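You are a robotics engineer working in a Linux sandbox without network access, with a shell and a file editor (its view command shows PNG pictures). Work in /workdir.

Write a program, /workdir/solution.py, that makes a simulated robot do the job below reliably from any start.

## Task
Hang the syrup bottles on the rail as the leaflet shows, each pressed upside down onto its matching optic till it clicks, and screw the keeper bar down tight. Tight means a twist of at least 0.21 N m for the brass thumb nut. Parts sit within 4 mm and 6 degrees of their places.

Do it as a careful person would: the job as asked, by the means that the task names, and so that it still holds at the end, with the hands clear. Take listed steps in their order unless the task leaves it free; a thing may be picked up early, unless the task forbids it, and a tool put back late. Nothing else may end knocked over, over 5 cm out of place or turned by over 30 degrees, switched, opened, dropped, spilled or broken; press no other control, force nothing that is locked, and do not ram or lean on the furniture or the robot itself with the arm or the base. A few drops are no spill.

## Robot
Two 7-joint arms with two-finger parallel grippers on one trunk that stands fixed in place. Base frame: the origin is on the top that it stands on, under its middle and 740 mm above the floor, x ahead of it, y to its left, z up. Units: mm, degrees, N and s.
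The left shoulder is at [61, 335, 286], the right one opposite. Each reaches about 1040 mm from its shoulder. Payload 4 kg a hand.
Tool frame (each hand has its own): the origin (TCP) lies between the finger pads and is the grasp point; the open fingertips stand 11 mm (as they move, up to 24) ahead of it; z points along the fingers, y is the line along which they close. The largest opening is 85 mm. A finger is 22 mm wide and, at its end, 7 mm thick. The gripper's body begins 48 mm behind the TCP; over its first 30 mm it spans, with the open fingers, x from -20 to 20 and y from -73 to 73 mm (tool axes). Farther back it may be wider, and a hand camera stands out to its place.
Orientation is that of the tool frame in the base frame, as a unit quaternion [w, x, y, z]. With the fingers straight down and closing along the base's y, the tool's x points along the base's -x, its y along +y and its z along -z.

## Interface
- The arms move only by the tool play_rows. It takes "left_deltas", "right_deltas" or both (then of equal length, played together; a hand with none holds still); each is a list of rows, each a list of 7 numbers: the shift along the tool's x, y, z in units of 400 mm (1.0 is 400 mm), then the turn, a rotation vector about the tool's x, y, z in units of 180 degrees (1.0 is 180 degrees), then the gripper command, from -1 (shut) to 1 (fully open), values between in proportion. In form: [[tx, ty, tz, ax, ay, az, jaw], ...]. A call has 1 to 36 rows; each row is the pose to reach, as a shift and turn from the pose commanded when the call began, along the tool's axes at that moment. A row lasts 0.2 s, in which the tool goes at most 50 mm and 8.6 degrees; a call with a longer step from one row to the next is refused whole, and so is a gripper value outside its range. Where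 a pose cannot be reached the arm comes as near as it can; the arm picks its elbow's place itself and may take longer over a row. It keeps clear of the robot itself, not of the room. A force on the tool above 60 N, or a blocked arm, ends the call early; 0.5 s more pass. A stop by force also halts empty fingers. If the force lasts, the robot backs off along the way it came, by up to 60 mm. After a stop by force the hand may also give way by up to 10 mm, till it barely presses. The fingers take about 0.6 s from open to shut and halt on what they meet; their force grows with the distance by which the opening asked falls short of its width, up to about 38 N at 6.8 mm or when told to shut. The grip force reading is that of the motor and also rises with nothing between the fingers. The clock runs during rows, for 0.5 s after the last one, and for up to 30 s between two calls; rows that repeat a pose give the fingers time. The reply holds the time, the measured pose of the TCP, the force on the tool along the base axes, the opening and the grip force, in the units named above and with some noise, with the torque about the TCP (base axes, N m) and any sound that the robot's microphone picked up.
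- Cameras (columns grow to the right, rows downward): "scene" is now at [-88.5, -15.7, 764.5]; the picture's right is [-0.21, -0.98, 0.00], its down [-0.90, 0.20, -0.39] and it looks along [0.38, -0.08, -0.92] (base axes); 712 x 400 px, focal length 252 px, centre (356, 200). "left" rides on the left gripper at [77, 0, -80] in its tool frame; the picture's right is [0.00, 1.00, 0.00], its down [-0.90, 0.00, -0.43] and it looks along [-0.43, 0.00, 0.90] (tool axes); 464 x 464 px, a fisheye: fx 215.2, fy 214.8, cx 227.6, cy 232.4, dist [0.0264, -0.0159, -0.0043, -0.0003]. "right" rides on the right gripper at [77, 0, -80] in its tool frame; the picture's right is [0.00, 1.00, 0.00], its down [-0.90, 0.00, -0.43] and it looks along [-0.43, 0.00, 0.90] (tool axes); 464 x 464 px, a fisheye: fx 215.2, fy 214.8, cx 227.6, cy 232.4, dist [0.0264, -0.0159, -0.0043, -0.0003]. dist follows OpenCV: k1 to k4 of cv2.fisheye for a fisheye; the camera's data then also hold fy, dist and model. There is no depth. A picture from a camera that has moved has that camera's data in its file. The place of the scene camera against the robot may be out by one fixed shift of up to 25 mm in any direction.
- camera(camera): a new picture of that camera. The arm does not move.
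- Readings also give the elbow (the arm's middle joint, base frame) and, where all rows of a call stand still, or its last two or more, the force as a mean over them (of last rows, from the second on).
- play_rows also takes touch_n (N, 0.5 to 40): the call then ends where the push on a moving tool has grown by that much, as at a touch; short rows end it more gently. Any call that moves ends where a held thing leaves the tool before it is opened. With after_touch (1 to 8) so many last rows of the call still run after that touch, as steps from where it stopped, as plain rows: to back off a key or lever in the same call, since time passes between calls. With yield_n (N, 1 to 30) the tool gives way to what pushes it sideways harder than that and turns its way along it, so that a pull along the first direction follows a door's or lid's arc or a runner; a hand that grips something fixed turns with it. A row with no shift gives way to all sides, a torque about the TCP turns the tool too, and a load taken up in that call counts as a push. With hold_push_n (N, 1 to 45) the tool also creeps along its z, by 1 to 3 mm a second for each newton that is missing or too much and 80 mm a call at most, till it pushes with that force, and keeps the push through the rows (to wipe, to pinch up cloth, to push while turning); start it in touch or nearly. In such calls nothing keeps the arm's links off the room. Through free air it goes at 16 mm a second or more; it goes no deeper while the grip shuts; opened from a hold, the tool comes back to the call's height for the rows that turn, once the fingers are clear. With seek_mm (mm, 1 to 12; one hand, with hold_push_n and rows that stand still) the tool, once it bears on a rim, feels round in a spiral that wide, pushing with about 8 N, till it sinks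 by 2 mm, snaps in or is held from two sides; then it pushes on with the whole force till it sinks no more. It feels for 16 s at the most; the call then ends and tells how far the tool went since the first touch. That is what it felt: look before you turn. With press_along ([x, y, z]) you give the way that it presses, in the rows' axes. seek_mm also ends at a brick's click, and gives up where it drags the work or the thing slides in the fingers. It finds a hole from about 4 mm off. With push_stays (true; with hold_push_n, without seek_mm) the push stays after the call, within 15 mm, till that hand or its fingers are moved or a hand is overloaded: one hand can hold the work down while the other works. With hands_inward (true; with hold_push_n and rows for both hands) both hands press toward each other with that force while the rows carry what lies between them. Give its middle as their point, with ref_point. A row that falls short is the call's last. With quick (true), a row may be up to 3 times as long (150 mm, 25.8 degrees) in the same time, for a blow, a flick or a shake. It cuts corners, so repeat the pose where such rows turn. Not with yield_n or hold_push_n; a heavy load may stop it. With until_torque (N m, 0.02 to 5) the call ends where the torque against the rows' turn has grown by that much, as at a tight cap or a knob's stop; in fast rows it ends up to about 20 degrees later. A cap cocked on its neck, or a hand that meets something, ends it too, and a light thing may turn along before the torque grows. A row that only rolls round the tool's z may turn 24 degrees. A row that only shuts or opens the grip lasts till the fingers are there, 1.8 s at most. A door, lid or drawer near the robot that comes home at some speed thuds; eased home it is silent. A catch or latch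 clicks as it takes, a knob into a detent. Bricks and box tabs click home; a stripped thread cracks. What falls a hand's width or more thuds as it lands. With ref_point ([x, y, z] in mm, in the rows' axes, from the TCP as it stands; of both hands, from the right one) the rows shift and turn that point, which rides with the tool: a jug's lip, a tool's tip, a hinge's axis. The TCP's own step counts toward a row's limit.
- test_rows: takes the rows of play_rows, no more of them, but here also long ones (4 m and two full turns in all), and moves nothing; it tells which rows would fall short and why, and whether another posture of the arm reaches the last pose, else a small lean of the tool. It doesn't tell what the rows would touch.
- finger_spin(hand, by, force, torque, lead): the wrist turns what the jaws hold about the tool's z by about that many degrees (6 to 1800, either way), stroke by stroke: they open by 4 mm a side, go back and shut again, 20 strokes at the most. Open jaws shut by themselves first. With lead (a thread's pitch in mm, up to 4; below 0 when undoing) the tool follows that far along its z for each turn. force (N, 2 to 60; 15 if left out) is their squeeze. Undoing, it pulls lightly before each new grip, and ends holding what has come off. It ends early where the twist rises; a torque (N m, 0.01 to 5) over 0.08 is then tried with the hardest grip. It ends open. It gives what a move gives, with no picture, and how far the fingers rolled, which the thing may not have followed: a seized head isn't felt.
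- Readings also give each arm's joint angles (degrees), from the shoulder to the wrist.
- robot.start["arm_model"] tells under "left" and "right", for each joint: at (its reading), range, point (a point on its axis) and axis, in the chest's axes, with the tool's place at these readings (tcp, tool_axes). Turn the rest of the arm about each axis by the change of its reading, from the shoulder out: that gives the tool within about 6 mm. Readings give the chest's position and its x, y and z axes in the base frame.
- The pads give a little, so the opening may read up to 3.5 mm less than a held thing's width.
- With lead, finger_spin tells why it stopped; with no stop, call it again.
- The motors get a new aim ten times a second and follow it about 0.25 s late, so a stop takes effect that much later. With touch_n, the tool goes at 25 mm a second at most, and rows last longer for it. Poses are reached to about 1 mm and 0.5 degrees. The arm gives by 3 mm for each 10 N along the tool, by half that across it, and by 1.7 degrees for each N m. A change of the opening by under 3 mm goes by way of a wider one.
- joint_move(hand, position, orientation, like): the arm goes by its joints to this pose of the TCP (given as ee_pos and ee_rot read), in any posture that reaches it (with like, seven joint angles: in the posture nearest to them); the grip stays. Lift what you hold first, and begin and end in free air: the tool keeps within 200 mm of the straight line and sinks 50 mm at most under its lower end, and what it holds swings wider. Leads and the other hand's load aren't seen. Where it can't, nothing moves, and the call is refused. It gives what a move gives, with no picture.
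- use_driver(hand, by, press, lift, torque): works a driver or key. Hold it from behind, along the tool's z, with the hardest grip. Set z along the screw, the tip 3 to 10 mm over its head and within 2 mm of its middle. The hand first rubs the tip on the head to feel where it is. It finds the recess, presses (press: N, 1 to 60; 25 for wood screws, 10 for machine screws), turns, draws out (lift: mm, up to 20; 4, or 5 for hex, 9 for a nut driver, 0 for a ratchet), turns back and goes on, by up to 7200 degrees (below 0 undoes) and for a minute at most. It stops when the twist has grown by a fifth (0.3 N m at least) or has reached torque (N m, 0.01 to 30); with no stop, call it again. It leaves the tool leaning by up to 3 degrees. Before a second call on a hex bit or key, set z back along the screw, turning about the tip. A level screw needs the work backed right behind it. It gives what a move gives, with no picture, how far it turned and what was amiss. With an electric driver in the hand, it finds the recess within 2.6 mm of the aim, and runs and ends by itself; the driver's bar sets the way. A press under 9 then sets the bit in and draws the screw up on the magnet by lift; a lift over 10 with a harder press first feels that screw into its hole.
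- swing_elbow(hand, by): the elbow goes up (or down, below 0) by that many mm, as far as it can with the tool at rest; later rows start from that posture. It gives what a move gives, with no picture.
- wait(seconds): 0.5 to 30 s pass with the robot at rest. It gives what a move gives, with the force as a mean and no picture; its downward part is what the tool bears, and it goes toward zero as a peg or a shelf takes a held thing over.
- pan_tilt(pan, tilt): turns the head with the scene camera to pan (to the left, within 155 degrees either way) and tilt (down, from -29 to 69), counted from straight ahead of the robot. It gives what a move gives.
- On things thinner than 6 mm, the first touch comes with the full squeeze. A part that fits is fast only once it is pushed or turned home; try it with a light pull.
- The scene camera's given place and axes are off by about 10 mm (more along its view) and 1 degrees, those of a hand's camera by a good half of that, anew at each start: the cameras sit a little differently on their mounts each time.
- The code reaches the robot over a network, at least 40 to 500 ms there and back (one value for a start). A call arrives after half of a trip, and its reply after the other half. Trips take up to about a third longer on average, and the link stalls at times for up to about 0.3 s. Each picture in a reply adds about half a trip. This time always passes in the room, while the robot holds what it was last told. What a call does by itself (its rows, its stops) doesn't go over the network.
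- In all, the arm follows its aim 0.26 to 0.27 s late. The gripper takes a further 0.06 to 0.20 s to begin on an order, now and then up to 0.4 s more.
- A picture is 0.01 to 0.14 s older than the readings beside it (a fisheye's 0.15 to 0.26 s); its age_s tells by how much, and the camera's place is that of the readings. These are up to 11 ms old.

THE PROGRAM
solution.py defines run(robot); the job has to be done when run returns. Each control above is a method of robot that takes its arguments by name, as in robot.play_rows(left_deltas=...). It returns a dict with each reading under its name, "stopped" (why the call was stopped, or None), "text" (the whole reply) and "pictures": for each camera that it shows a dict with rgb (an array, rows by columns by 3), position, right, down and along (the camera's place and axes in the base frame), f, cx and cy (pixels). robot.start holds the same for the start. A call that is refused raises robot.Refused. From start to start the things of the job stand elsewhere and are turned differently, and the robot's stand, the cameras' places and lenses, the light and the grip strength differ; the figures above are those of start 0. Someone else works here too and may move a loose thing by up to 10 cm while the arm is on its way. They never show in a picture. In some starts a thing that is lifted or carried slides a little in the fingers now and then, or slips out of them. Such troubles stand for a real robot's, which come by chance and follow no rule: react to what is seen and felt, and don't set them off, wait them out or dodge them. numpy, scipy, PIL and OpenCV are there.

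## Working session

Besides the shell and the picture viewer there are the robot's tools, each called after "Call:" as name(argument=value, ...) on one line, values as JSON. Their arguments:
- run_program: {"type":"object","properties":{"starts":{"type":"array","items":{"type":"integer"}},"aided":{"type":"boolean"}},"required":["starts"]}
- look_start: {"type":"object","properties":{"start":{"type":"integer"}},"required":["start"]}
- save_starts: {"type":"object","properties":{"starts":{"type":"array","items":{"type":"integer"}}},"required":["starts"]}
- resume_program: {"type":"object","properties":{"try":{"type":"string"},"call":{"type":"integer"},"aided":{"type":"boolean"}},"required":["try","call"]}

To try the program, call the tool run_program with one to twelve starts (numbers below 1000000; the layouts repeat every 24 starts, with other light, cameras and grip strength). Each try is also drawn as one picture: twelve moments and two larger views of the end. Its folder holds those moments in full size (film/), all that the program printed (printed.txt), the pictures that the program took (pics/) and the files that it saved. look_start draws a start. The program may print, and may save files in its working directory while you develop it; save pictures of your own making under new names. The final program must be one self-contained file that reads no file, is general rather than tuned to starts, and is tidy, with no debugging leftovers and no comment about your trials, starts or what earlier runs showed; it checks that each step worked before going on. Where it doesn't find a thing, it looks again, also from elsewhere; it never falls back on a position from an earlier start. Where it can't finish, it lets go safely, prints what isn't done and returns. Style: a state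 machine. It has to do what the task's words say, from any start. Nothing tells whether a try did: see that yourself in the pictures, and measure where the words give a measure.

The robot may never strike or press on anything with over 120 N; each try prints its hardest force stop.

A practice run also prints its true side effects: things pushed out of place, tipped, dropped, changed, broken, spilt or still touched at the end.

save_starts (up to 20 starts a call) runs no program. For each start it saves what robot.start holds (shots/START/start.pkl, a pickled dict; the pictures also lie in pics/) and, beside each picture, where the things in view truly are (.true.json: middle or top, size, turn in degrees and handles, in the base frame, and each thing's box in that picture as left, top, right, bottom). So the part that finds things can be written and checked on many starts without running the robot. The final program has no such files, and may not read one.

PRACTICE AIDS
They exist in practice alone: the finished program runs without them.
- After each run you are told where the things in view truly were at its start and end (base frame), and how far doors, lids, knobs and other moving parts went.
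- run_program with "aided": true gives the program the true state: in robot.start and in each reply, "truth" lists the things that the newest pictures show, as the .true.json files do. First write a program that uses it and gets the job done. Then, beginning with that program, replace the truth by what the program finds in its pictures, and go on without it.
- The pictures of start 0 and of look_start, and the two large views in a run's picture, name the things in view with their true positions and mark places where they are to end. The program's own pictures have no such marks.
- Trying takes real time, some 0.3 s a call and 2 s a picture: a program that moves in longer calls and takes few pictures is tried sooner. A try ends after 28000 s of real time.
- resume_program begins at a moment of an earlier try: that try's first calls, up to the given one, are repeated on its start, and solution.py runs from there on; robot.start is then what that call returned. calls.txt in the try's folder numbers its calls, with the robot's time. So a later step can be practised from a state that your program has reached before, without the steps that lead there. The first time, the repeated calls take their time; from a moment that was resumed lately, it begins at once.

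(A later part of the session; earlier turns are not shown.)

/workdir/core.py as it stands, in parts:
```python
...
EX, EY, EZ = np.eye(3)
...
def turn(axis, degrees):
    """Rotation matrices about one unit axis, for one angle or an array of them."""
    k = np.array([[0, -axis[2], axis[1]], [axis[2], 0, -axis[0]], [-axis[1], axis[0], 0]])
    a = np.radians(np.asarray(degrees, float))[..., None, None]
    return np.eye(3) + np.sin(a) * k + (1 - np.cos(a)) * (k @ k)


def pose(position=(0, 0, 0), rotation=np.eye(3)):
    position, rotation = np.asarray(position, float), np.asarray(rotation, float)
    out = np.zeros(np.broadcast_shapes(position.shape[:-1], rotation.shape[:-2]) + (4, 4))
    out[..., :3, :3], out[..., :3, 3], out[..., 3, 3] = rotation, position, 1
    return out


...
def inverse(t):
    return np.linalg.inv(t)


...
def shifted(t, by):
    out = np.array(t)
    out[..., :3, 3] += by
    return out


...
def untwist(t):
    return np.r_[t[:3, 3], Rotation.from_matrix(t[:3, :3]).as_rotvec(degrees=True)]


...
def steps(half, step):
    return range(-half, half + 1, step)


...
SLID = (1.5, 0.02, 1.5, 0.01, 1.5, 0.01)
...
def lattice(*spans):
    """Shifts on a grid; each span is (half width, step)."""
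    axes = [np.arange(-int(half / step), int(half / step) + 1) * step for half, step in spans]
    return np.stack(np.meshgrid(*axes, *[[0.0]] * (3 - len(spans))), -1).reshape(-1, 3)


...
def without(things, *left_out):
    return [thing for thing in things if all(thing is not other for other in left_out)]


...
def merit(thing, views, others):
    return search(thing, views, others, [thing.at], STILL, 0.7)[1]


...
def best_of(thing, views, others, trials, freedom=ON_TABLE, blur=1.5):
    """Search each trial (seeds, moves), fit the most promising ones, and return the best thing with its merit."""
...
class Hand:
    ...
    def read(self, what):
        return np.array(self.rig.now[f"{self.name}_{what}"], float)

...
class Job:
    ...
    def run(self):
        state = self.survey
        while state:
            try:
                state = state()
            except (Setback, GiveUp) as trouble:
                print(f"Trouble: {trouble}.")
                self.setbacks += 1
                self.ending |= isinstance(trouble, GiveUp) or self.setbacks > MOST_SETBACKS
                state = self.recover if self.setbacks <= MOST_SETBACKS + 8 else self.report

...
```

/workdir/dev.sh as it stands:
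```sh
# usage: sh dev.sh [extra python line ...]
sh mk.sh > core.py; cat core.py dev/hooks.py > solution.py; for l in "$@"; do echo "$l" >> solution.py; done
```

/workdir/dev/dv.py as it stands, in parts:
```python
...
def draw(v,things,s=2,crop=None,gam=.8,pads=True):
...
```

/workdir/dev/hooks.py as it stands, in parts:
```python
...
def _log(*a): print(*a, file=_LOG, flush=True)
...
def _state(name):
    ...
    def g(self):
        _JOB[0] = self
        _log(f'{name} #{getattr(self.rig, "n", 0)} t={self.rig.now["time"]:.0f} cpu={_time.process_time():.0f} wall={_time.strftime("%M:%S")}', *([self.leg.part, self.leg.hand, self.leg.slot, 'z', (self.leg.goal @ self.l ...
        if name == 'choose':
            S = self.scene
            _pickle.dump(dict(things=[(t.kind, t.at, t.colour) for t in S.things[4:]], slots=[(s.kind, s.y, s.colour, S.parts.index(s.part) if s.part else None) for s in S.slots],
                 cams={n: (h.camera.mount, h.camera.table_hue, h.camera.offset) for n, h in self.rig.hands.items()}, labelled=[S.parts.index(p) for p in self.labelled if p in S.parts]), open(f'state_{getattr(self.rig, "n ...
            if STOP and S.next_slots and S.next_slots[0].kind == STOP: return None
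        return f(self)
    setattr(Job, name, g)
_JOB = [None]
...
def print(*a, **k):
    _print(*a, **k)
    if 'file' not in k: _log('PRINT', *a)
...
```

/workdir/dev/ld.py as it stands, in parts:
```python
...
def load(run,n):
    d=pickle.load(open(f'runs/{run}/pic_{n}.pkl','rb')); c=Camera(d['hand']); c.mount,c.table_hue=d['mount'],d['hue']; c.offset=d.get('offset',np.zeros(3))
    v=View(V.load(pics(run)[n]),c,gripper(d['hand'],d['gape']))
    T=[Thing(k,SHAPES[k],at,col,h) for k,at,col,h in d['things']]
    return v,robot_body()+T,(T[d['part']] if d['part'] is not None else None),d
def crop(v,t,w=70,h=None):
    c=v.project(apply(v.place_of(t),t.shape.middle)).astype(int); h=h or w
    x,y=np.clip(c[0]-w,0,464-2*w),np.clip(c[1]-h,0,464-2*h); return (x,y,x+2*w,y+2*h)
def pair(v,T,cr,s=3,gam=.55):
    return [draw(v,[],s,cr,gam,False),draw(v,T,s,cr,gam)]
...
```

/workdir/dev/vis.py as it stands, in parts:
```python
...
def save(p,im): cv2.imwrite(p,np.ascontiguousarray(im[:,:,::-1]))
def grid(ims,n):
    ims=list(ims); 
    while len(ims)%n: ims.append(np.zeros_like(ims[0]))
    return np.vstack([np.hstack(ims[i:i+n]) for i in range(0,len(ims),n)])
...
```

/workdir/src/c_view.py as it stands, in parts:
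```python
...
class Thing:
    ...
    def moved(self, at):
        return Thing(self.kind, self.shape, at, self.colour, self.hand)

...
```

```bash
cd /workdir && export OMP_NUM_THREADS=1 OPENBLAS_NUM_THREADS=1 && cat > dev/e1.py <<'EOF'
from dev.ed import *
sub('p_job', "except (Setback, GiveUp) as trouble:", "except Exception as trouble:")
EOF
python -m dev.e1; sh mk.sh > core.py; cat dev/h1.py; ./lg 023_start74 480 520 200; grep -n "60" src/c_view.py; python -m dev.n2 sleeve; python -m dev.n2 nut
```

```text
# held overlays: run:n ... -> raw, as carried, follow_held, find_held
from dev.ld import *
import sys
ims=[]
for a in sys.argv[1:]:
    run,n=a.split(':'); v,T,p,d=load(run,int(n)); O=without(T,p); tr=truth_of(p,d,v)
    f,m=follow_held(p,v,O); g,m2=find_held(p,v,O,d['gape'])
    print(a,p,'as carried %.2f'%merit(p,[v],O),'follow %.2f'%m,'find %.2f'%m2,'gape',d['gape'],untwist(g.at@inverse(p.at)))
    cr=crop(v,p,80); ims+=pair(v,[p],cr,2,.6)+[draw(v,[f],2,cr,.6),draw(v,[g],2,cr,.6)]
V.save('v/a.png',V.grid(ims,4))
 #483 pic left
 follow_part sleeve 0.57 change [-0.2 -0.1 -0. -0. -0. -0.]
 find sleeve 0.57 [268.2 -120.9 22.5] z [0. 0. 10.]
 #485 {touch_n: 5} pos [271. -121.7 39.6] F [-0.4 -0.2 0.4] w 43.6 
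carry #487 t=1137
 #491 pic left
 find_held sleeve 0.55 [-17.6 0. -15.2] z [-7. 0. -7.2]
PRINT Trouble: the sleeve has slid in the fingers.
retry #491 t=1145
 #493 pic left
carry #493 t=1148
 #497 pic left
 sight: move [2. 1.9 -91.2] seat off [0. 0. 0.] in hand [0. 0. -0.2 0. -0.1 -0.] home [201.3 -83.2 207.7]
 #498 {touch_n: 10} pos [198.9 -86.6 296.3] F [0. -0.7 0.3] w 21.8 | 2 : TOUCH |
PRINT Trouble: the left hand was stopped: 2 : the force on the tool changed by as much as was asked; the commanded pose now lies on the rows line, as far along as the tool got.
retry #498 t=1157
 #500 pic left
carry #500 t=1158
 #503 pic left
 sight: move [2.4 2.3 -90.1] seat off [0. 0. 0.] in hand [0.1 0. -0.2 0. -0.1 -0.] home [201. -83.1 207.7]
 #504 {touch_n: 10} pos [198.2 -86.4 295.4] F [-0.9 -1.5 -0.2] w 21.8 | 2 : TOUCH |
PRINT Trouble: the left hand was stopped: 2 : the force on the tool changed by as much as was asked; the commanded pose now lies on the rows line, as far along as the tool got.
retry #504 t=1164
 #506 pic left
carry #506 t=1166
 #509 pic left
 sight: move [2.5 2. -90.1] seat off [0. 0. 0.] in hand [0.1 0. -0.3 -0. -0.1 0.] home [200.8 -83.4 207.6]
 #510 {touch_n: 10} pos [198.3 -86.8 295.2] F [0.5 0.5 -0.3] w 21.8 | 2 : TOUCH |
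PRINT Trouble: the left hand was stopped: 2 : the force on the tool changed by as much as was asked; the commanded pose now lies on the rows line, as far along as the tool got.
retry #510 t=1171
 #512 pic left
carry #512 t=1173
 #515 pic left
 sight: move [2.1 1.8 -91.] seat off [0. 0. 0.] in hand [-0.2 0. -0.4 0. -0.2 -0.] home [200.9 -83.4 207.]
 #516 {touch_n: 10} pos [198.1 -86.5 295.2] F [-0.9 -1.4 0.1] w 21.8 | 2 : TOUCH |
PRINT Trouble: the left hand was stopped: 2 : the force on the tool changed by as much as was asked; the commanded pose now lies on the rows line, as far along as the tool got.
retry #516 t=1178
 #518 pic left
carry #518 t=1180
205:        sums[0], counts[0] = (edge / (edge + 4 / blur)).sum(1), max(len(points), 60 * bool(thing.hand))
020_start53 S0.66 | H0.64 0.2 -0.2 | H0.67 0.2 -0.2 | F0.67 0.2 | S0.55 | H0.63 0.1 0.1 | H0.66 0.1 -0.2 | F0.53 0.7
020_start54 S0.59 | H0.38 0.2 0.1 | H0.42 -0.0 -0.1 | F0.57 1.0 | S0.51 | H0.36 0.3 0.1 | H0.44 -0.1 -0.2 | F0.57 0.8
020_start55 S0.67 | H0.68 0.4 -0.1 | H0.72 0.3 -0.0 | F0.50 2.2 | S0.49 | H0.55 0.1 -0.1 | H0.56 0.1 -0.1 | F0.64 1.6
020_start56 S0.51 | H0.61 0.4 0.1 | H0.60 0.2 -0.1 | F0.66 0.7 | S0.63 | H0.60 -0.0 -0.2 | H0.60 -0.4 -0.6 | F0.66 0.4
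020_start58 S0.59 | H0.55 0.5 0.3 | H0.51 0.4 0.1 | F0.59 0.9 | S0.51 | H0.52 0.2 0.1 | H0.50 -0.0 -0.3 | F0.70 0.8
020_start59 S0.58 | H0.48 0.3 0.0 | H0.47 0.4 -0.0 | F0.58 0.2 | S0.55 | H0.48 0.0 -0.1 | H0.49 -0.1 -0.2 | F0.59 1.1 | F0.58 0.9 | F0.57 1.1 | F0.58 1.1 | F0.57 1.1 | F0.55 0.9 | F0.58 0.9 | F0.58 1.1 | F0.55 1.1 | F0.58 0.8 | F0.58 1.1 | F0.57 1.2 | F0.58 0.9 | F0.55 0.9 | F0.55 1.0 | F0.58 0.7 | F0.58 1.1 | F0.55 0.9 | F0.59 1.0 | F0.58 0.9 | F0.57 1.0 | F0.57 1.1 | F0.59 1.3 | F0.59 1.0 | F0.58 1.1 | F0.57 0.9 | F0.58 0.9 | F0.58 0.9 | F0.56 0.8 | F0.59 1.0 | F0.57 0.9 | F0.58 1.0 | F0.56 1.5
021_start62 F0.67 0.4 | H0.54 -0.1 -0.1 | H0.53 0.3 0.2 | S0.69 | F0.66 0.4 | H0.68 0.1 -0.0 | H0.69 0.4 0.2 | S0.71
022_start15 F0.50 0.6 | F0.70 0.6 | H0.53 -0.2 -0.2 | H0.53 0.0 -0.1 | S0.64
022_start22 F0.62 0.9 | H0.65 0.0 0.1 | H0.65 -0.0 0.1 | H0.64 0.0 0.0 | S0.59 | F0.71 1.0 | H0.60 0.1 0.1 | H0.58 0.1 0.1 | S0.59
022_start4 F0.61 0.7 | H0.60 -0.1 -0.3 | H0.63 -0.0 -0.1 | S0.57 | F0.64 0.3 | H0.53 -0.3 -0.4 | F0.53 1.5 | F0.70 0.8 | H0.61 -0.1 -0.2 | H0.61 -0.0 -0.2 | S0.54
022_start9 F0.69 1.0
020_start53 H0.79 0.6 0.3 | H0.78 0.6 0.4 | H0.80 0.5 0.4 | H0.79 0.2 0.2 | F0.66 1.6 | S0.67 | H0.72 -1.9 -1.5 | H0.77 -1.0 -0.8 | H0.78 -0.5 -0.3 | H0.80 -0.1 0.0 | H0.81 -0.1 0.1 | H0.81 0.3 0.4 | H0.80 -0.1 0.1 | F0.66 0.4
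020_start56 S0.62 | H0.81 -0.4 -0.6 | H0.79 -0.4 -0.8 | H0.81 -0.2 -0.6 | H0.80 -0.4 -0.3 | H0.82 -0.0 -0.0 | H0.82 -0.1 0.2 | H0.79 -0.4 -0.0 | F0.83 1.0 | H0.84 0.5 0.3 | H0.84 0.5 0.3 | H0.83 0.5 0.5 | H0.81 0.1 0.3 | F0.83 0.8
020_start58 S0.66 | H0.76 0.5 0.4 | H0.79 0.3 -0.0 | H0.77 0.0 0.1 | H0.82 0.5 0.5 | H0.82 0.4 0.5 | H0.80 0.4 0.4 | H0.80 -0.2 0.0 | F0.76 0.0 | S0.64 | H0.71 0.1 -0.0 | H0.78 0.7 0.4 | H0.81 0.5 0.4 | H0.79 0.5 0.5 | H0.79 0.4 0.5 | H0.80 0.3 0.3 | H0.79 -0.4 -0.1 | F0.71 0.8
021_start62 F0.78 0.3 | H0.80 0.1 0.3 | H0.80 0.5 0.5 | S0.65 | F0.73 1.2 | H0.74 -0.4 -0.0 | F0.77 1.3 | H0.78 0.1 0.2 | H0.78 0.4 0.4 | S0.69
022_start15 F0.80 0.8
```

View /workdir/v/a.png

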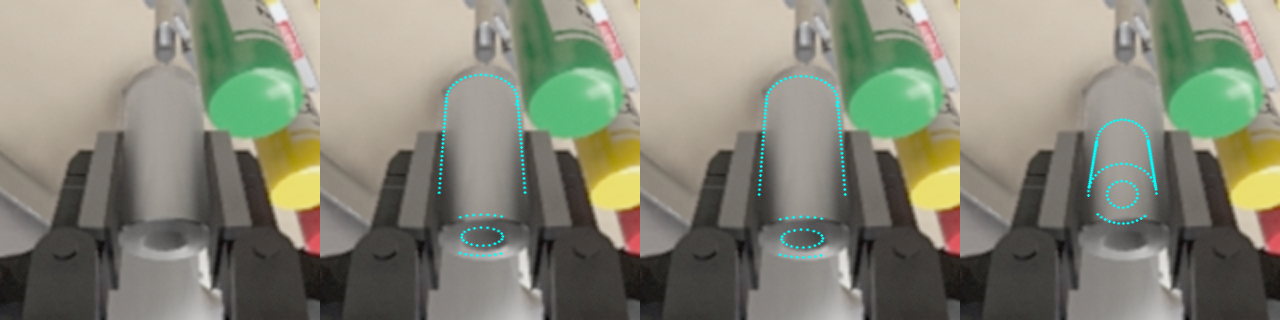

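```bash
cd /workdir && export OMP_NUM_THREADS=1 OPENBLAS_NUM_THREADS=1 && cat > dev/h2.py <<'EOF'
from dev.ld import *
import sys
ims=[]
for a in sys.argv[1:]:
    run,n=a.split(':'); v,T,p,d=load(run,int(n)); O=without(T,p)
    print(p.at.round(2))
    swings = [pose(rotation=turn(EY, angle)) @ p.at for angle in steps(12, 4)]
    f,m=best_of(p,[v],O,[(swings, lattice((12, 1), (0, 1), (12, 1)))],SLID)
    print(m, untwist(f.at@inverse(p.at)))
    for dx in range(-4,12,2):
        print(dx,[round(merit(p.moved(shifted(p.at,[dx,0,dz])),[v],O),2) for dz in range(-10,6,2)])
    cr=crop(v,p,80); ims+=pair(v,[p],cr,3,.6)+[draw(v,[f],3,cr,.6)]
V.save('v/a.png',V.grid(ims,3))
EOF
python -m dev.h2 023_start74:491; cat src/c_view.py | sed -n 95,213p
```

```text
[[ 0.84 -0.48 -0.26  8.42]
 [-0.5  -0.87  0.    0.  ]
 [-0.22  0.13 -0.97 39.72]
 [ 0.    0.    0.    1.  ]]
0.46746662083394686 [ 1.24 -0.   -6.96  0.   12.36 -0.  ]
-4 [0.24, 0.25, 0.3, 0.26, 0.29, 0.28, 0.38, 0.35]
-2 [0.28, 0.32, 0.3, 0.31, 0.3, 0.4, 0.35, 0.33]
0 [0.34, 0.33, 0.32, 0.32, 0.43, 0.36, 0.33, 0.29]
2 [0.33, 0.31, 0.35, 0.42, 0.38, 0.35, 0.34, 0.32]
4 [0.32, 0.36, 0.38, 0.42, 0.39, 0.36, 0.29, 0.34]
6 [0.34, 0.37, 0.43, 0.35, 0.33, 0.3, 0.36, 0.33]
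8 [0.4, 0.43, 0.35, 0.36, 0.31, 0.34, 0.3, 0.32]
10 [0.4, 0.34, 0.36, 0.29, 0.31, 0.3, 0.33, 0.36]
            return []
        things = [thing] + [t for t in [*others, self.screen] if t is not thing and t.hand in (None, self.hand)]
        toward = np.array([apply(self.place_of(t), t.shape.middle) for t in things]) - self.eye[:3, 3]
        radii, depth = np.array([t.shape.radius + slack * (t is thing) for t in things]), norm(toward)
        cones = np.where(depth > radii, np.degrees(np.arcsin(np.minimum(radii / depth, 1))), 180)
        near = (depth - radii < depth[0] + radii[0]) & (angle_between(toward, toward[0]) < cones + cones[0])
        return [t for t, close in zip(things[1:], near[1:]) if close]

    def in_sight(self, points, blockers, own=None):
        """Which of these points (base frame) the picture shows."""
        eye, seen = self.eye[:3, 3], self.inside(self.project(points))
        for thing in [own] * (own is not None) + blockers:
            if seen.any():
                back = inverse(self.place_of(thing))
                seen[seen] = ~thing.shape.hides(apply(back, points[seen]), apply(back, eye), -0.3 if thing is own else 0.8)
        return seen

    def clear(self, things, floor):
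        """One at the pixels that show the plane at this height, zero at the rim and where it is hidden."""
        size, eye = self.rgb.shape[1::-1], self.eye
        offset = (np.stack(np.meshgrid(*[np.arange(2, n, 4) for n in size]), -1) - self.centre) / self.focal
        rays = np.dstack([unit(offset) * np.sin(norm(offset))[..., None], np.cos(norm(offset))]) @ eye[:3, :3].T
        ground = eye[:3, 3] + rays * (eye[2, 3] - floor) / np.maximum(-rays[..., 2:], 0.1)
        seen = self.in_sight(ground.reshape(-1, 3), [self.screen, *things]).reshape(rays.shape[:2])
        return cv2.resize(cv2.erode(np.float32(seen), None), size)

    def edges(self, thing, blockers, most=400):
        """The thing's edge points in sight (base frame), their pixels and the edges' normals there."""
        at = self.place_of(thing)
        points, tangents = thing.shape.edges(apply(inverse(at), self.eye[:3, 3]))
        every = len(points) // (2 * most) + 1
        points, tangents = apply(at, points[::every]), tangents[::every] @ at[:3, :3].T
        pixels = self.project(points)
        step = self.project(points + 0.2 * tangents) - pixels
        seen = self.in_sight(points, blockers, thing) & (norm(step) > 0.05 * self.scale(points))
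        return points[seen], pixels[seen], unit(step[seen][:, ::-1] * [1, -1])

    @functools.lru_cache(maxsize=18)
    def gradients(self, blur):
        """The colours' slopes along the picture's columns and rows, in 64ths."""
        rgb = np.float32(self.rgb)
        soft = cv2.GaussianBlur(128 * (rgb / 128) ** 1.5 / 1.5, (0, 0), blur)
        level = (cv2.GaussianBlur(rgb.mean(2), (0, 0), 6)[..., None] + 10) / 128
        return [np.int16(np.clip(2 * cv2.Scharr(soft, -1, *d) / level, -3e4, 3e4)) for d in ((1, 0), (0, 1))]

    def slopes(self, pixels, normals, blur=0.7):
        """How fast the colour changes across and along edges with these normals at these pixels."""
        gx, gy = (sample(g, pixels, cv2.INTER_CUBIC if blur < 1 else cv2.INTER_LINEAR) for g in self.gradients(blur))
        nx, ny = np.float32(normals[..., :1] / 64), np.float32(normals[..., 1:] / 64)
        return norm(gx * nx + gy * ny), norm(gy * nx - gx * ny)

    def match(self, pixels, normals, reach):
        """For each edge point, the distance along its normal to the picture's edge, and a weight."""
        steps = np.arange(-reach - 1, reach + 1.01, 0.5)
        at = pixels[:, None] + steps[:, None] * normals[:, None]
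        along = normals[:, None, ::-1] * [1, -1]
        c = sum(self.slopes(at + s * along, normals[:, None])[0] for s in (-0.8, 0.8)) / 2
        mid = c[:, 1:-1]
        peak = (mid >= c[:, :-2]) & (mid > c[:, 2:])
        merit = peak * mid / (mid + 8) * np.exp(-0.5 * (steps[1:-1] / (0.7 * reach)) ** 2)
        i, k = np.arange(len(c)), merit.argmax(1) + 1
        low, top, high = c[i, k - 1], c[i, k], c[i, k + 1]
        offset = steps[k] + 0.25 * (low - high) / np.minimum(low - 2 * top + high, -1e-6)
        weight = (merit.max(1) > 0) * np.clip((top - 1.5) / 6, 0, 1)
        return np.where(weight > 0, offset, 0), weight

    @property
    def hues(self):
        """The logarithms of red and of blue over green."""
        red, green, blue = cv2.GaussianBlur(np.float32(self.rgb) + 8, (0, 0), 0.7).transpose(2, 0, 1)
        return np.log(red / green), np.log(blue / green)

    def tones(self):
        """For each named tone, how far each pixel has it, from 0 to 255."""
        (r, b), grey = self.hues, self.rgb.mean(2, dtype=np.float32)
        level = cv2.GaussianBlur(grey + 4, (0, 0), 0.6)
        light = level / (np.float32(cv2.medianBlur(np.uint8(grey), 61)) + 4)
        tones = {"green": ramp(r, -0.06, -0.25) * ramp(b, 0.02, -0.1),
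                 "yellow": ramp(b, -0.33, -0.55) * ramp(r, -0.2, -0.05) * ramp(r, 0.6, 0.45),
                 "red": ramp(r, 0.25, 0.45) * ramp(b / np.maximum(r, 0.1), -0.9, -0.5),
                 "blue": ramp(b, 0.08, 0.2) * ramp(r, -0.15, -0.35),
                 "dark": ramp(light, 0.8, 0.55)}
        tones["vivid"] = np.max([tones[colour] for colour in COLOURS], axis=0)
        tones["plain"] = 1 - np.maximum(tones["vivid"], tones["blue"])
        tones["grey"] = tones["plain"] * ramp(b - r - self.camera.table_hue, 0.05, 0.15)
        tones["white"] = np.maximum(tones["grey"] * ramp(light, 0.9, 1.08), tones["plain"] * ramp(light, 1.02, 1.1))
        tones["dull"] = 1 - tones["white"]
        tones["steel"] = np.maximum(tones["white"], tones["grey"] * ramp(light, 0.6, 0.8))
        tones["brass"] = np.maximum(tones["yellow"], ramp(light, 1.0, 1.08))
        slope = np.hypot(*[norm(np.float32(g)) for g in self.gradients(0.7)]) / 64
        tones["busy"] = cv2.erode(tones["plain"], None, iterations=2) * ramp(slope, 1.5, 5)
        shiny = np.float32(np.maximum(tones["steel"], tones["brass"]))
        rings = [cv2.circle(np.zeros((2 * n + 1,) * 2, np.uint8), (n, n), n, 1) for n in (3, 4, 5, 7, 9, 12, 16)]
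        tones["bore"] = np.max([ramp(level / cv2.erode(level, ring), 0.95, 0.8)
                                * ramp(cv2.filter2D(shiny, -1, ring / ring.sum()), 0.2, 0.6) for ring in rings], axis=0)
        return {name: np.uint8(255 * tone) for name, tone in tones.items()}

    def tone(self, name, pixels):
        return sample(self.tones[name], pixels) / 255

    def support(self, thing, blockers, moves, blur):
        """Evidence for the thing after each move: sums and counts, of its edges and of its patches."""
        at = self.place_of(thing)
        moves = (moves @ self.tool[:3, :3].T if thing.hand else moves)[:, None]
        weight = min(self.scale(apply(at, thing.shape.middle)), 1.0) ** 2
        sums, counts = np.zeros((2, len(moves))), np.zeros((2, 1))
        points, _, normals = self.edges(thing, blockers, most=400 if len(moves) == 1 else 120)
        across, along = self.slopes(self.project(points + moves), normals, blur)
        edge = np.maximum(across - along, 0)
        sums[0], counts[0] = (edge / (edge + 4 / blur)).sum(1), max(len(points), 60 * bool(thing.hand))
        if len(thing.shape.patches):
            points, tones = apply(at, thing.shape.patches), np.array(thing.shape.tones)
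            seen = self.in_sight(points, blockers, thing)
            for tone in set(tones[seen]):
                pixels = self.project(points[seen & (tones == tone)] + moves)
                sums[1] += self.tone(thing.tone(tone), pixels).sum(1)
            counts[1] = seen.sum()
        return weight * sums, weight * counts
```

View /workdir/v/a.png

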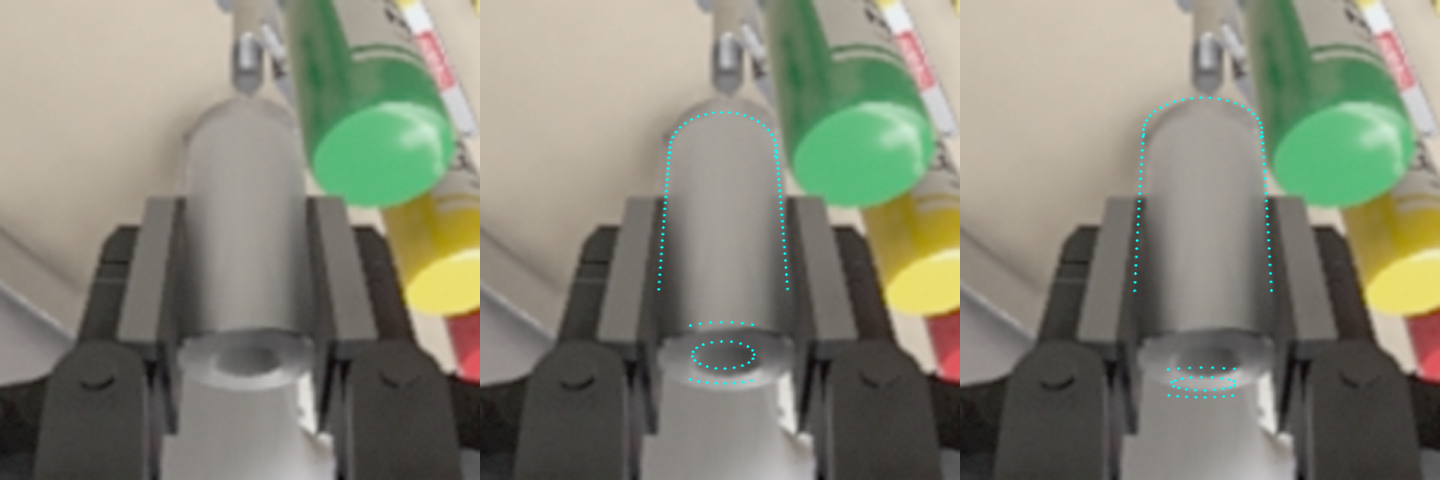

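```bash
cd /workdir && ls runs/023_start74 | head -30; ls runs/023_start74/pics | wc -l; grep -i sleeve runs/023_start74/*.txt | grep -v log.txt | head; ./lg 023_start74 455 492 220; ./lg 023_start74 518 640 150 | head -80
```

```text
calls.txt
film
film.png
log.txt
pic_102.pkl
pic_105.pkl
pic_11.pkl
pic_118.pkl
pic_122.pkl
pic_130.pkl
pic_133.pkl
pic_146.pkl
pic_156.pkl
pic_16.pkl
pic_164.pkl
pic_167.pkl
pic_177.pkl
pic_181.pkl
pic_191.pkl
pic_194.pkl
pic_207.pkl
pic_212.pkl
pic_221.pkl
pic_224.pkl
pic_238.pkl
pic_245.pkl
pic_252.pkl
pic_258.pkl
pic_26.pkl
pic_262.pkl
290
runs/023_start74/printed.txt:Trouble: the sleeve has slid in the fingers.
runs/023_start74/printed.txt:Not done: left sleeve, bar, right nut, left nut.
 #459 pic right
 sight: move [-0.1 -0.6 -89.2] seat off [0. 0. 0.] in hand [-0.7 0. -0.7 -0. -0.2 0.] home [201.8 -397.4 249.2]
 #462 pic right
 sight: move [0.4 0.2 -76.3] seat off [0. 0. 0.] in hand [-0.6 0. -1. -0. -0.1 0.] home [201.4 -397.4 249.]
 #470 {touch_n: 4} pos [201.3 -397.5 267.1] F [0.2 3.2 0.8] w 21.2 | 19 : TOUCH |
 #471 {push: 10} pos [201.2 -397.6 249.3] F [-1.3 3.8 8.9] w 21.2 
 proud 0.3 off [-0.2 -0.2] tool [-0. 0.2 -0.3]
 #475 pic right
 seated 0.72
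approach #475 t=1108 sleeve left left sleeve z [-1.3 -2.2 -9.7]
 #483 pic left
 follow_part sleeve 0.57 change [-0.2 -0.1 -0. -0. -0. -0.]
 find sleeve 0.57 [268.2 -120.9 22.5] z [0. 0. 10.]
 #485 {touch_n: 5} pos [271. -121.7 39.6] F [-0.4 -0.2 0.4] w 43.6 
carry #487 t=1137
 #491 pic left
 find_held sleeve 0.55 [-17.6 0. -15.2] z [-7. 0. -7.2]
PRINT Trouble: the sleeve has slid in the fingers.
retry #491 t=1145
 #518 pic left
carry #518 t=1180
 #521 pic left
 sight: move [2.4 2.4 -90.4] seat off [0. 0. 0.] in hand [-0.3 0. -0.4 0. -0.2 -0.] home [201. -82.9 207.1]
 #522 {touch_n: 10} pos [197.9 -86.1 296.] F [-1. -1.4 0.5] w 21.8 | 2 : TOUCH |
PRINT Trouble: the left hand was stopped: 2 : the force on the tool changed by as much as was asked; the commanded pose now lies on the rows line, as 
retry #522 t=1186
 #524 pic left
carry #524 t=1187
 #527 pic left
 sight: move [2.3 2.5 -90.4] seat off [0. 0. 0.] in hand [-0.3 0. -0.4 0. -0.2 -0.] home [201. -82.9 207.2]
 #528 {touch_n: 10} pos [198. -86.9 295.1] F [-1.5 -2.3 -0.1] w 21.8 | 2 : TOUCH |
PRINT Trouble: the left hand was stopped: 2 : the force on the tool changed by as much as was asked; the commanded pose now lies on the rows line, as 
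retry #528 t=1193
 #530 pic left
carry #530 t=1194
 #533 pic left
 sight: move [2.4 2.5 -90.6] seat off [0. 0. 0.] in hand [-0.3 0. -0.3 0. -0.3 -0.] home [201.1 -83. 207.]
 #534 {touch_n: 10} pos [197.8 -86. 295.8] F [-0.7 -1.3 0.3] w 21.8 | 2 : TOUCH |
PRINT Trouble: the left hand was stopped: 2 : the force on the tool changed by as much as was asked; the commanded pose now lies on the rows line, as 
retry #534 t=1200
 #536 pic left
carry #536 t=1201
 #539 pic left
 sight: move [2.5 2.4 -90.5] seat off [0. 0. 0.] in hand [-0.4 0. -0.3 0. -0.3 -0.] home [201.2 -82.9 207.1]
 #540 {touch_n: 10} pos [198.3 -86.8 295.1] F [-0.6 -1.8 1.] w 21.8 | 2 : TOUCH |
PRINT Trouble: the left hand was stopped: 2 : the force on the tool changed by as much as was asked; the commanded pose now lies on the rows line, as 
retry #540 t=1207
 #542 pic left
carry #542 t=1208
 #545 pic left
 sight: move [2.6 2.3 -90.5] seat off [0. 0. 0.] in hand [-0.4 0. -0.3 0. -0.3 -0.] home [201.3 -82.9 207.]
 #546 {touch_n: 10} pos [198.4 -86.4 295.6] F [-2. -2.5 0.3] w 21.8 | 2 : TOUCH |
PRINT Trouble: the left hand was stopped: 2 : the force on the tool changed by as much as was asked; the commanded pose now lies on the rows line, as 
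retry #546 t=1214
 #548 pic left
carry #548 t=1216
 #551 pic left
 sight: move [2.5 2.5 -90.4] seat off [0. 0. 0.] in hand [-0.5 0. -0.3 0. -0.3 -0.] home [201.1 -82.9 207.]
 #552 {touch_n: 10} pos [198.1 -87. 294.6] F [-0.4 0. 0.3] w 21.8 | 2 : TOUCH |
PRINT Trouble: the left hand was stopped: 2 : the force on the tool changed by as much as was asked; the commanded pose now lies on the rows line, as 
retry #552 t=1221
 #554 pic left
carry #554 t=1223
 #557 pic left
 sight: move [2.5 2.7 -91.1] seat off [0. 0. 0.] in hand [-0.9 0. -0.3 0. -0.3 -0.] home [200.8 -82.5 206.8]
 #558 {touch_n: 10} pos [198.6 -85.9 296.5] F [-0.7 -0.9 -0.1] w 21.8 | 2 : TOUCH |
PRINT Trouble: the left hand was stopped: 2 : the force on the tool changed by as much as was asked; the commanded pose now lies on the rows line, as 
retry #558 t=1228
 #560 pic left
carry #560 t=1230
 #563 pic left
 sight: move [2.7 2.9 -90.4] seat off [0. 0. 0.] in hand [-1. 0. -0.2 0. -0.3 -0.] home [201.4 -82.6 207.]
 #564 {touch_n: 10} pos [198.5 -85.9 296.6] F [-1.1 -0.2 0.8] w 21.8 | 2 : TOUCH |
PRINT Trouble: the left hand was stopped: 2 : the force on the tool changed by as much as was asked; the commanded pose now lies on the rows line, as 
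retry #564 t=1236
 #566 pic left
carry #566 t=1237
 #569 pic left
 sight: move [2.6 3. -91.3] seat off [0. 0. 0.] in hand [-1.3 0. -0.2 0. -0.3 -0.] home [201.2 -82.3 206.6]
 #570 {touch_n: 10} pos [198.5 -86.6 295.6] F [-0.5 -1.5 0.7] w 21.8 | 2 : TOUCH |
PRINT Trouble: the left hand was stopped: 2 : the force on the tool changed by as much as was asked; the commanded pose now lies on the rows line, as 
retry #570 t=1243
 #572 pic left
carry #572 t=1244
 #575 pic left
 sight: move [2.8 3. -91.2] seat off [0. 0. 0.] in hand [-1.5 0. -0.1 0. -0.3 -0.] home [201.5 -82.3 206.7]
 #576 {touch_n: 10} pos [198.6 -87. 294.7] F [-2.4 -2.2 0.5] w 21.8 | 2 : TOUCH |
PRINT Trouble: the left hand was stopped: 2 : the force on the tool changed by as much as was asked; the commanded pose now lies on the rows line, as 
retry #576 t=1250
 #578 pic left
carry #578 t=1251
 #581 pic left
 sight: move [2.8 3.4 -90.6] seat off [0. 0. 0.] in hand [-1.6 0. 0. 0. -0.4 -0.] home [201.7 -82.3 206.4]
 #582 {touch_n: 10} pos [198.1 -87.1 294.1] F [-1.3 -1.6 -0.2] w 21.8 | 2 : TOUCH |
PRINT Trouble: the left hand was stopped: 2 : the force on the tool changed by as much as was asked; the commanded pose now lies on the rows line, as 
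retry #582 t=1258
 #584 pic left
carry #584 t=1259
 #587 pic left
```

```bash
cd /workdir && export OMP_NUM_THREADS=1 OPENBLAS_NUM_THREADS=1 && cat dev/ld.py; ls shots; python - <<'EOF'
import json,glob
for f in glob.glob('shots/2/**/*.true.json',recursive=True):
    d=json.load(open(f))
    for t in (d if isinstance(d,list) else d.get('things',[])):
        if 'sleeve' in t['name']: print(f,t)
EOF
```

```text
from dev.dv import *
import re,os
def pics(run):
    P=sorted(glob.glob(f'runs/{run}/pics/*t.png'),key=lambda p:int(os.path.basename(p).split('_')[0])); P=[p for p in P if not os.path.basename(p).startswith('000')]
    N=sorted(int(re.findall(r'pic_(\d+)',f)[0]) for f in glob.glob(f'runs/{run}/pic_*.pkl'))
    return dict(zip(N[::-1],P[::-1])) if int(run[:3])<21 else dict(zip(N,P[len(P)-len(N):] if len(P)>len(N)+1 else P))
def load(run,n):
    d=pickle.load(open(f'runs/{run}/pic_{n}.pkl','rb')); c=Camera(d['hand']); c.mount,c.table_hue=d['mount'],d['hue']; c.offset=d.get('offset',np.zeros(3))
    v=View(V.load(pics(run)[n]),c,gripper(d['hand'],d['gape']))
    T=[Thing(k,SHAPES[k],at,col,h) for k,at,col,h in d['things']]
    return v,robot_body()+T,(T[d['part']] if d['part'] is not None else None),d
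def crop(v,t,w=70,h=None):
    c=v.project(apply(v.place_of(t),t.shape.middle)).astype(int); h=h or w
    x,y=np.clip(c[0]-w,0,464-2*w),np.clip(c[1]-h,0,464-2*h); return (x,y,x+2*w,y+2*h)
def pair(v,T,cr,s=3,gam=.55):
    return [draw(v,[],s,cr,gam,False),draw(v,T,s,cr,gam)]
def load2(run,n):
    v,T,p,d=load(run,n); f=f'dev/scenes/cal_{run}.pkl'
    if os.path.exists(f):
        C,sa=pickle.load(open(f,'rb')); v.camera.mount=C[v.hand][0]
    return v,T,p,d
def truth_of(p,d,v):
    m=apply(v.place_of(p),p.shape.middle); T=[t for t in d['truth'] or [] if p.kind in t['name']]
    return min(T,key=lambda t:norm(np.array(t['centre'])-m)) if T else None
0
1
10
11
12
13
14
15
16
17
18
19
2
20
21
22
23
3
4
5
6
7
8
9
shots/2/pics/000_scene.true.json {'name': 'spacer sleeve', 'centre': [270.0, -122.0, 23.0], 'size': [22.0, 21.0, 45.0], 'yaw': -156.0, 'tilt': 0, 'foot_top_z': [0.0, 45.0], 'box': [310, 187, 321, 202]}
shots/2/pics/000_scene.true.json {'name': 'spacer sleeve', 'centre': [291.0, 107.0, 23.0], 'size': [22.0, 21.0, 45.0], 'yaw': -127.0, 'tilt': 0, 'foot_top_z': [0.0, 45.0], 'box': [221, 226, 237, 241]}
shots/2/pics/000_right.true.json {'name': 'spacer sleeve', 'centre': [270.0, -122.0, 23.0], 'size': [22.0, 21.0, 45.0], 'yaw': -156.0, 'tilt': 0, 'foot_top_z': [0.0, 45.0], 'box': [284, 168, 298, 181]}
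shots/2/pics/000_right.true.json {'name': 'spacer sleeve', 'centre': [291.0, 107.0, 23.0], 'size': [22.0, 21.0, 45.0], 'yaw': -127.0, 'tilt': 0, 'foot_top_z': [0.0, 45.0], 'box': [357, 182, 371, 194]}
shots/2/pics/000_left.true.json {'name': 'spacer sleeve', 'centre': [270.0, -122.0, 23.0], 'size': [22.0, 21.0, 45.0], 'yaw': -156.0, 'tilt': 0, 'foot_top_z': [0.0, 45.0], 'box': [175, 80, 191, 95]}
shots/2/pics/000_left.true.json {'name': 'spacer sleeve', 'centre': [291.0, 107.0, 23.0], 'size': [22.0, 21.0, 45.0], 'yaw': -127.0, 'tilt': 0, 'foot_top_z': [0.0, 45.0], 'box': [281, 90, 298, 105]}
```

```bash
cd /workdir && python - <<'EOF'
s=open('dev/hooks.py').read()
s=s.replace("""        return f(self)
    setattr(Job, name, g)""","""        try: return f(self)
        except (Setback, GiveUp): raise
        except Exception:
            import traceback; _log('PRINT TRACEBACK', traceback.format_exc()); raise
    setattr(Job, name, g)""")
open('dev/hooks.py','w').write(s)
EOF
sh dev.sh && python dev/lint.py core.py | tail -3; python -c "import solution"; cp -r src src_024
```

```text
undefined set()
unused []
long lines 29 max 130
```

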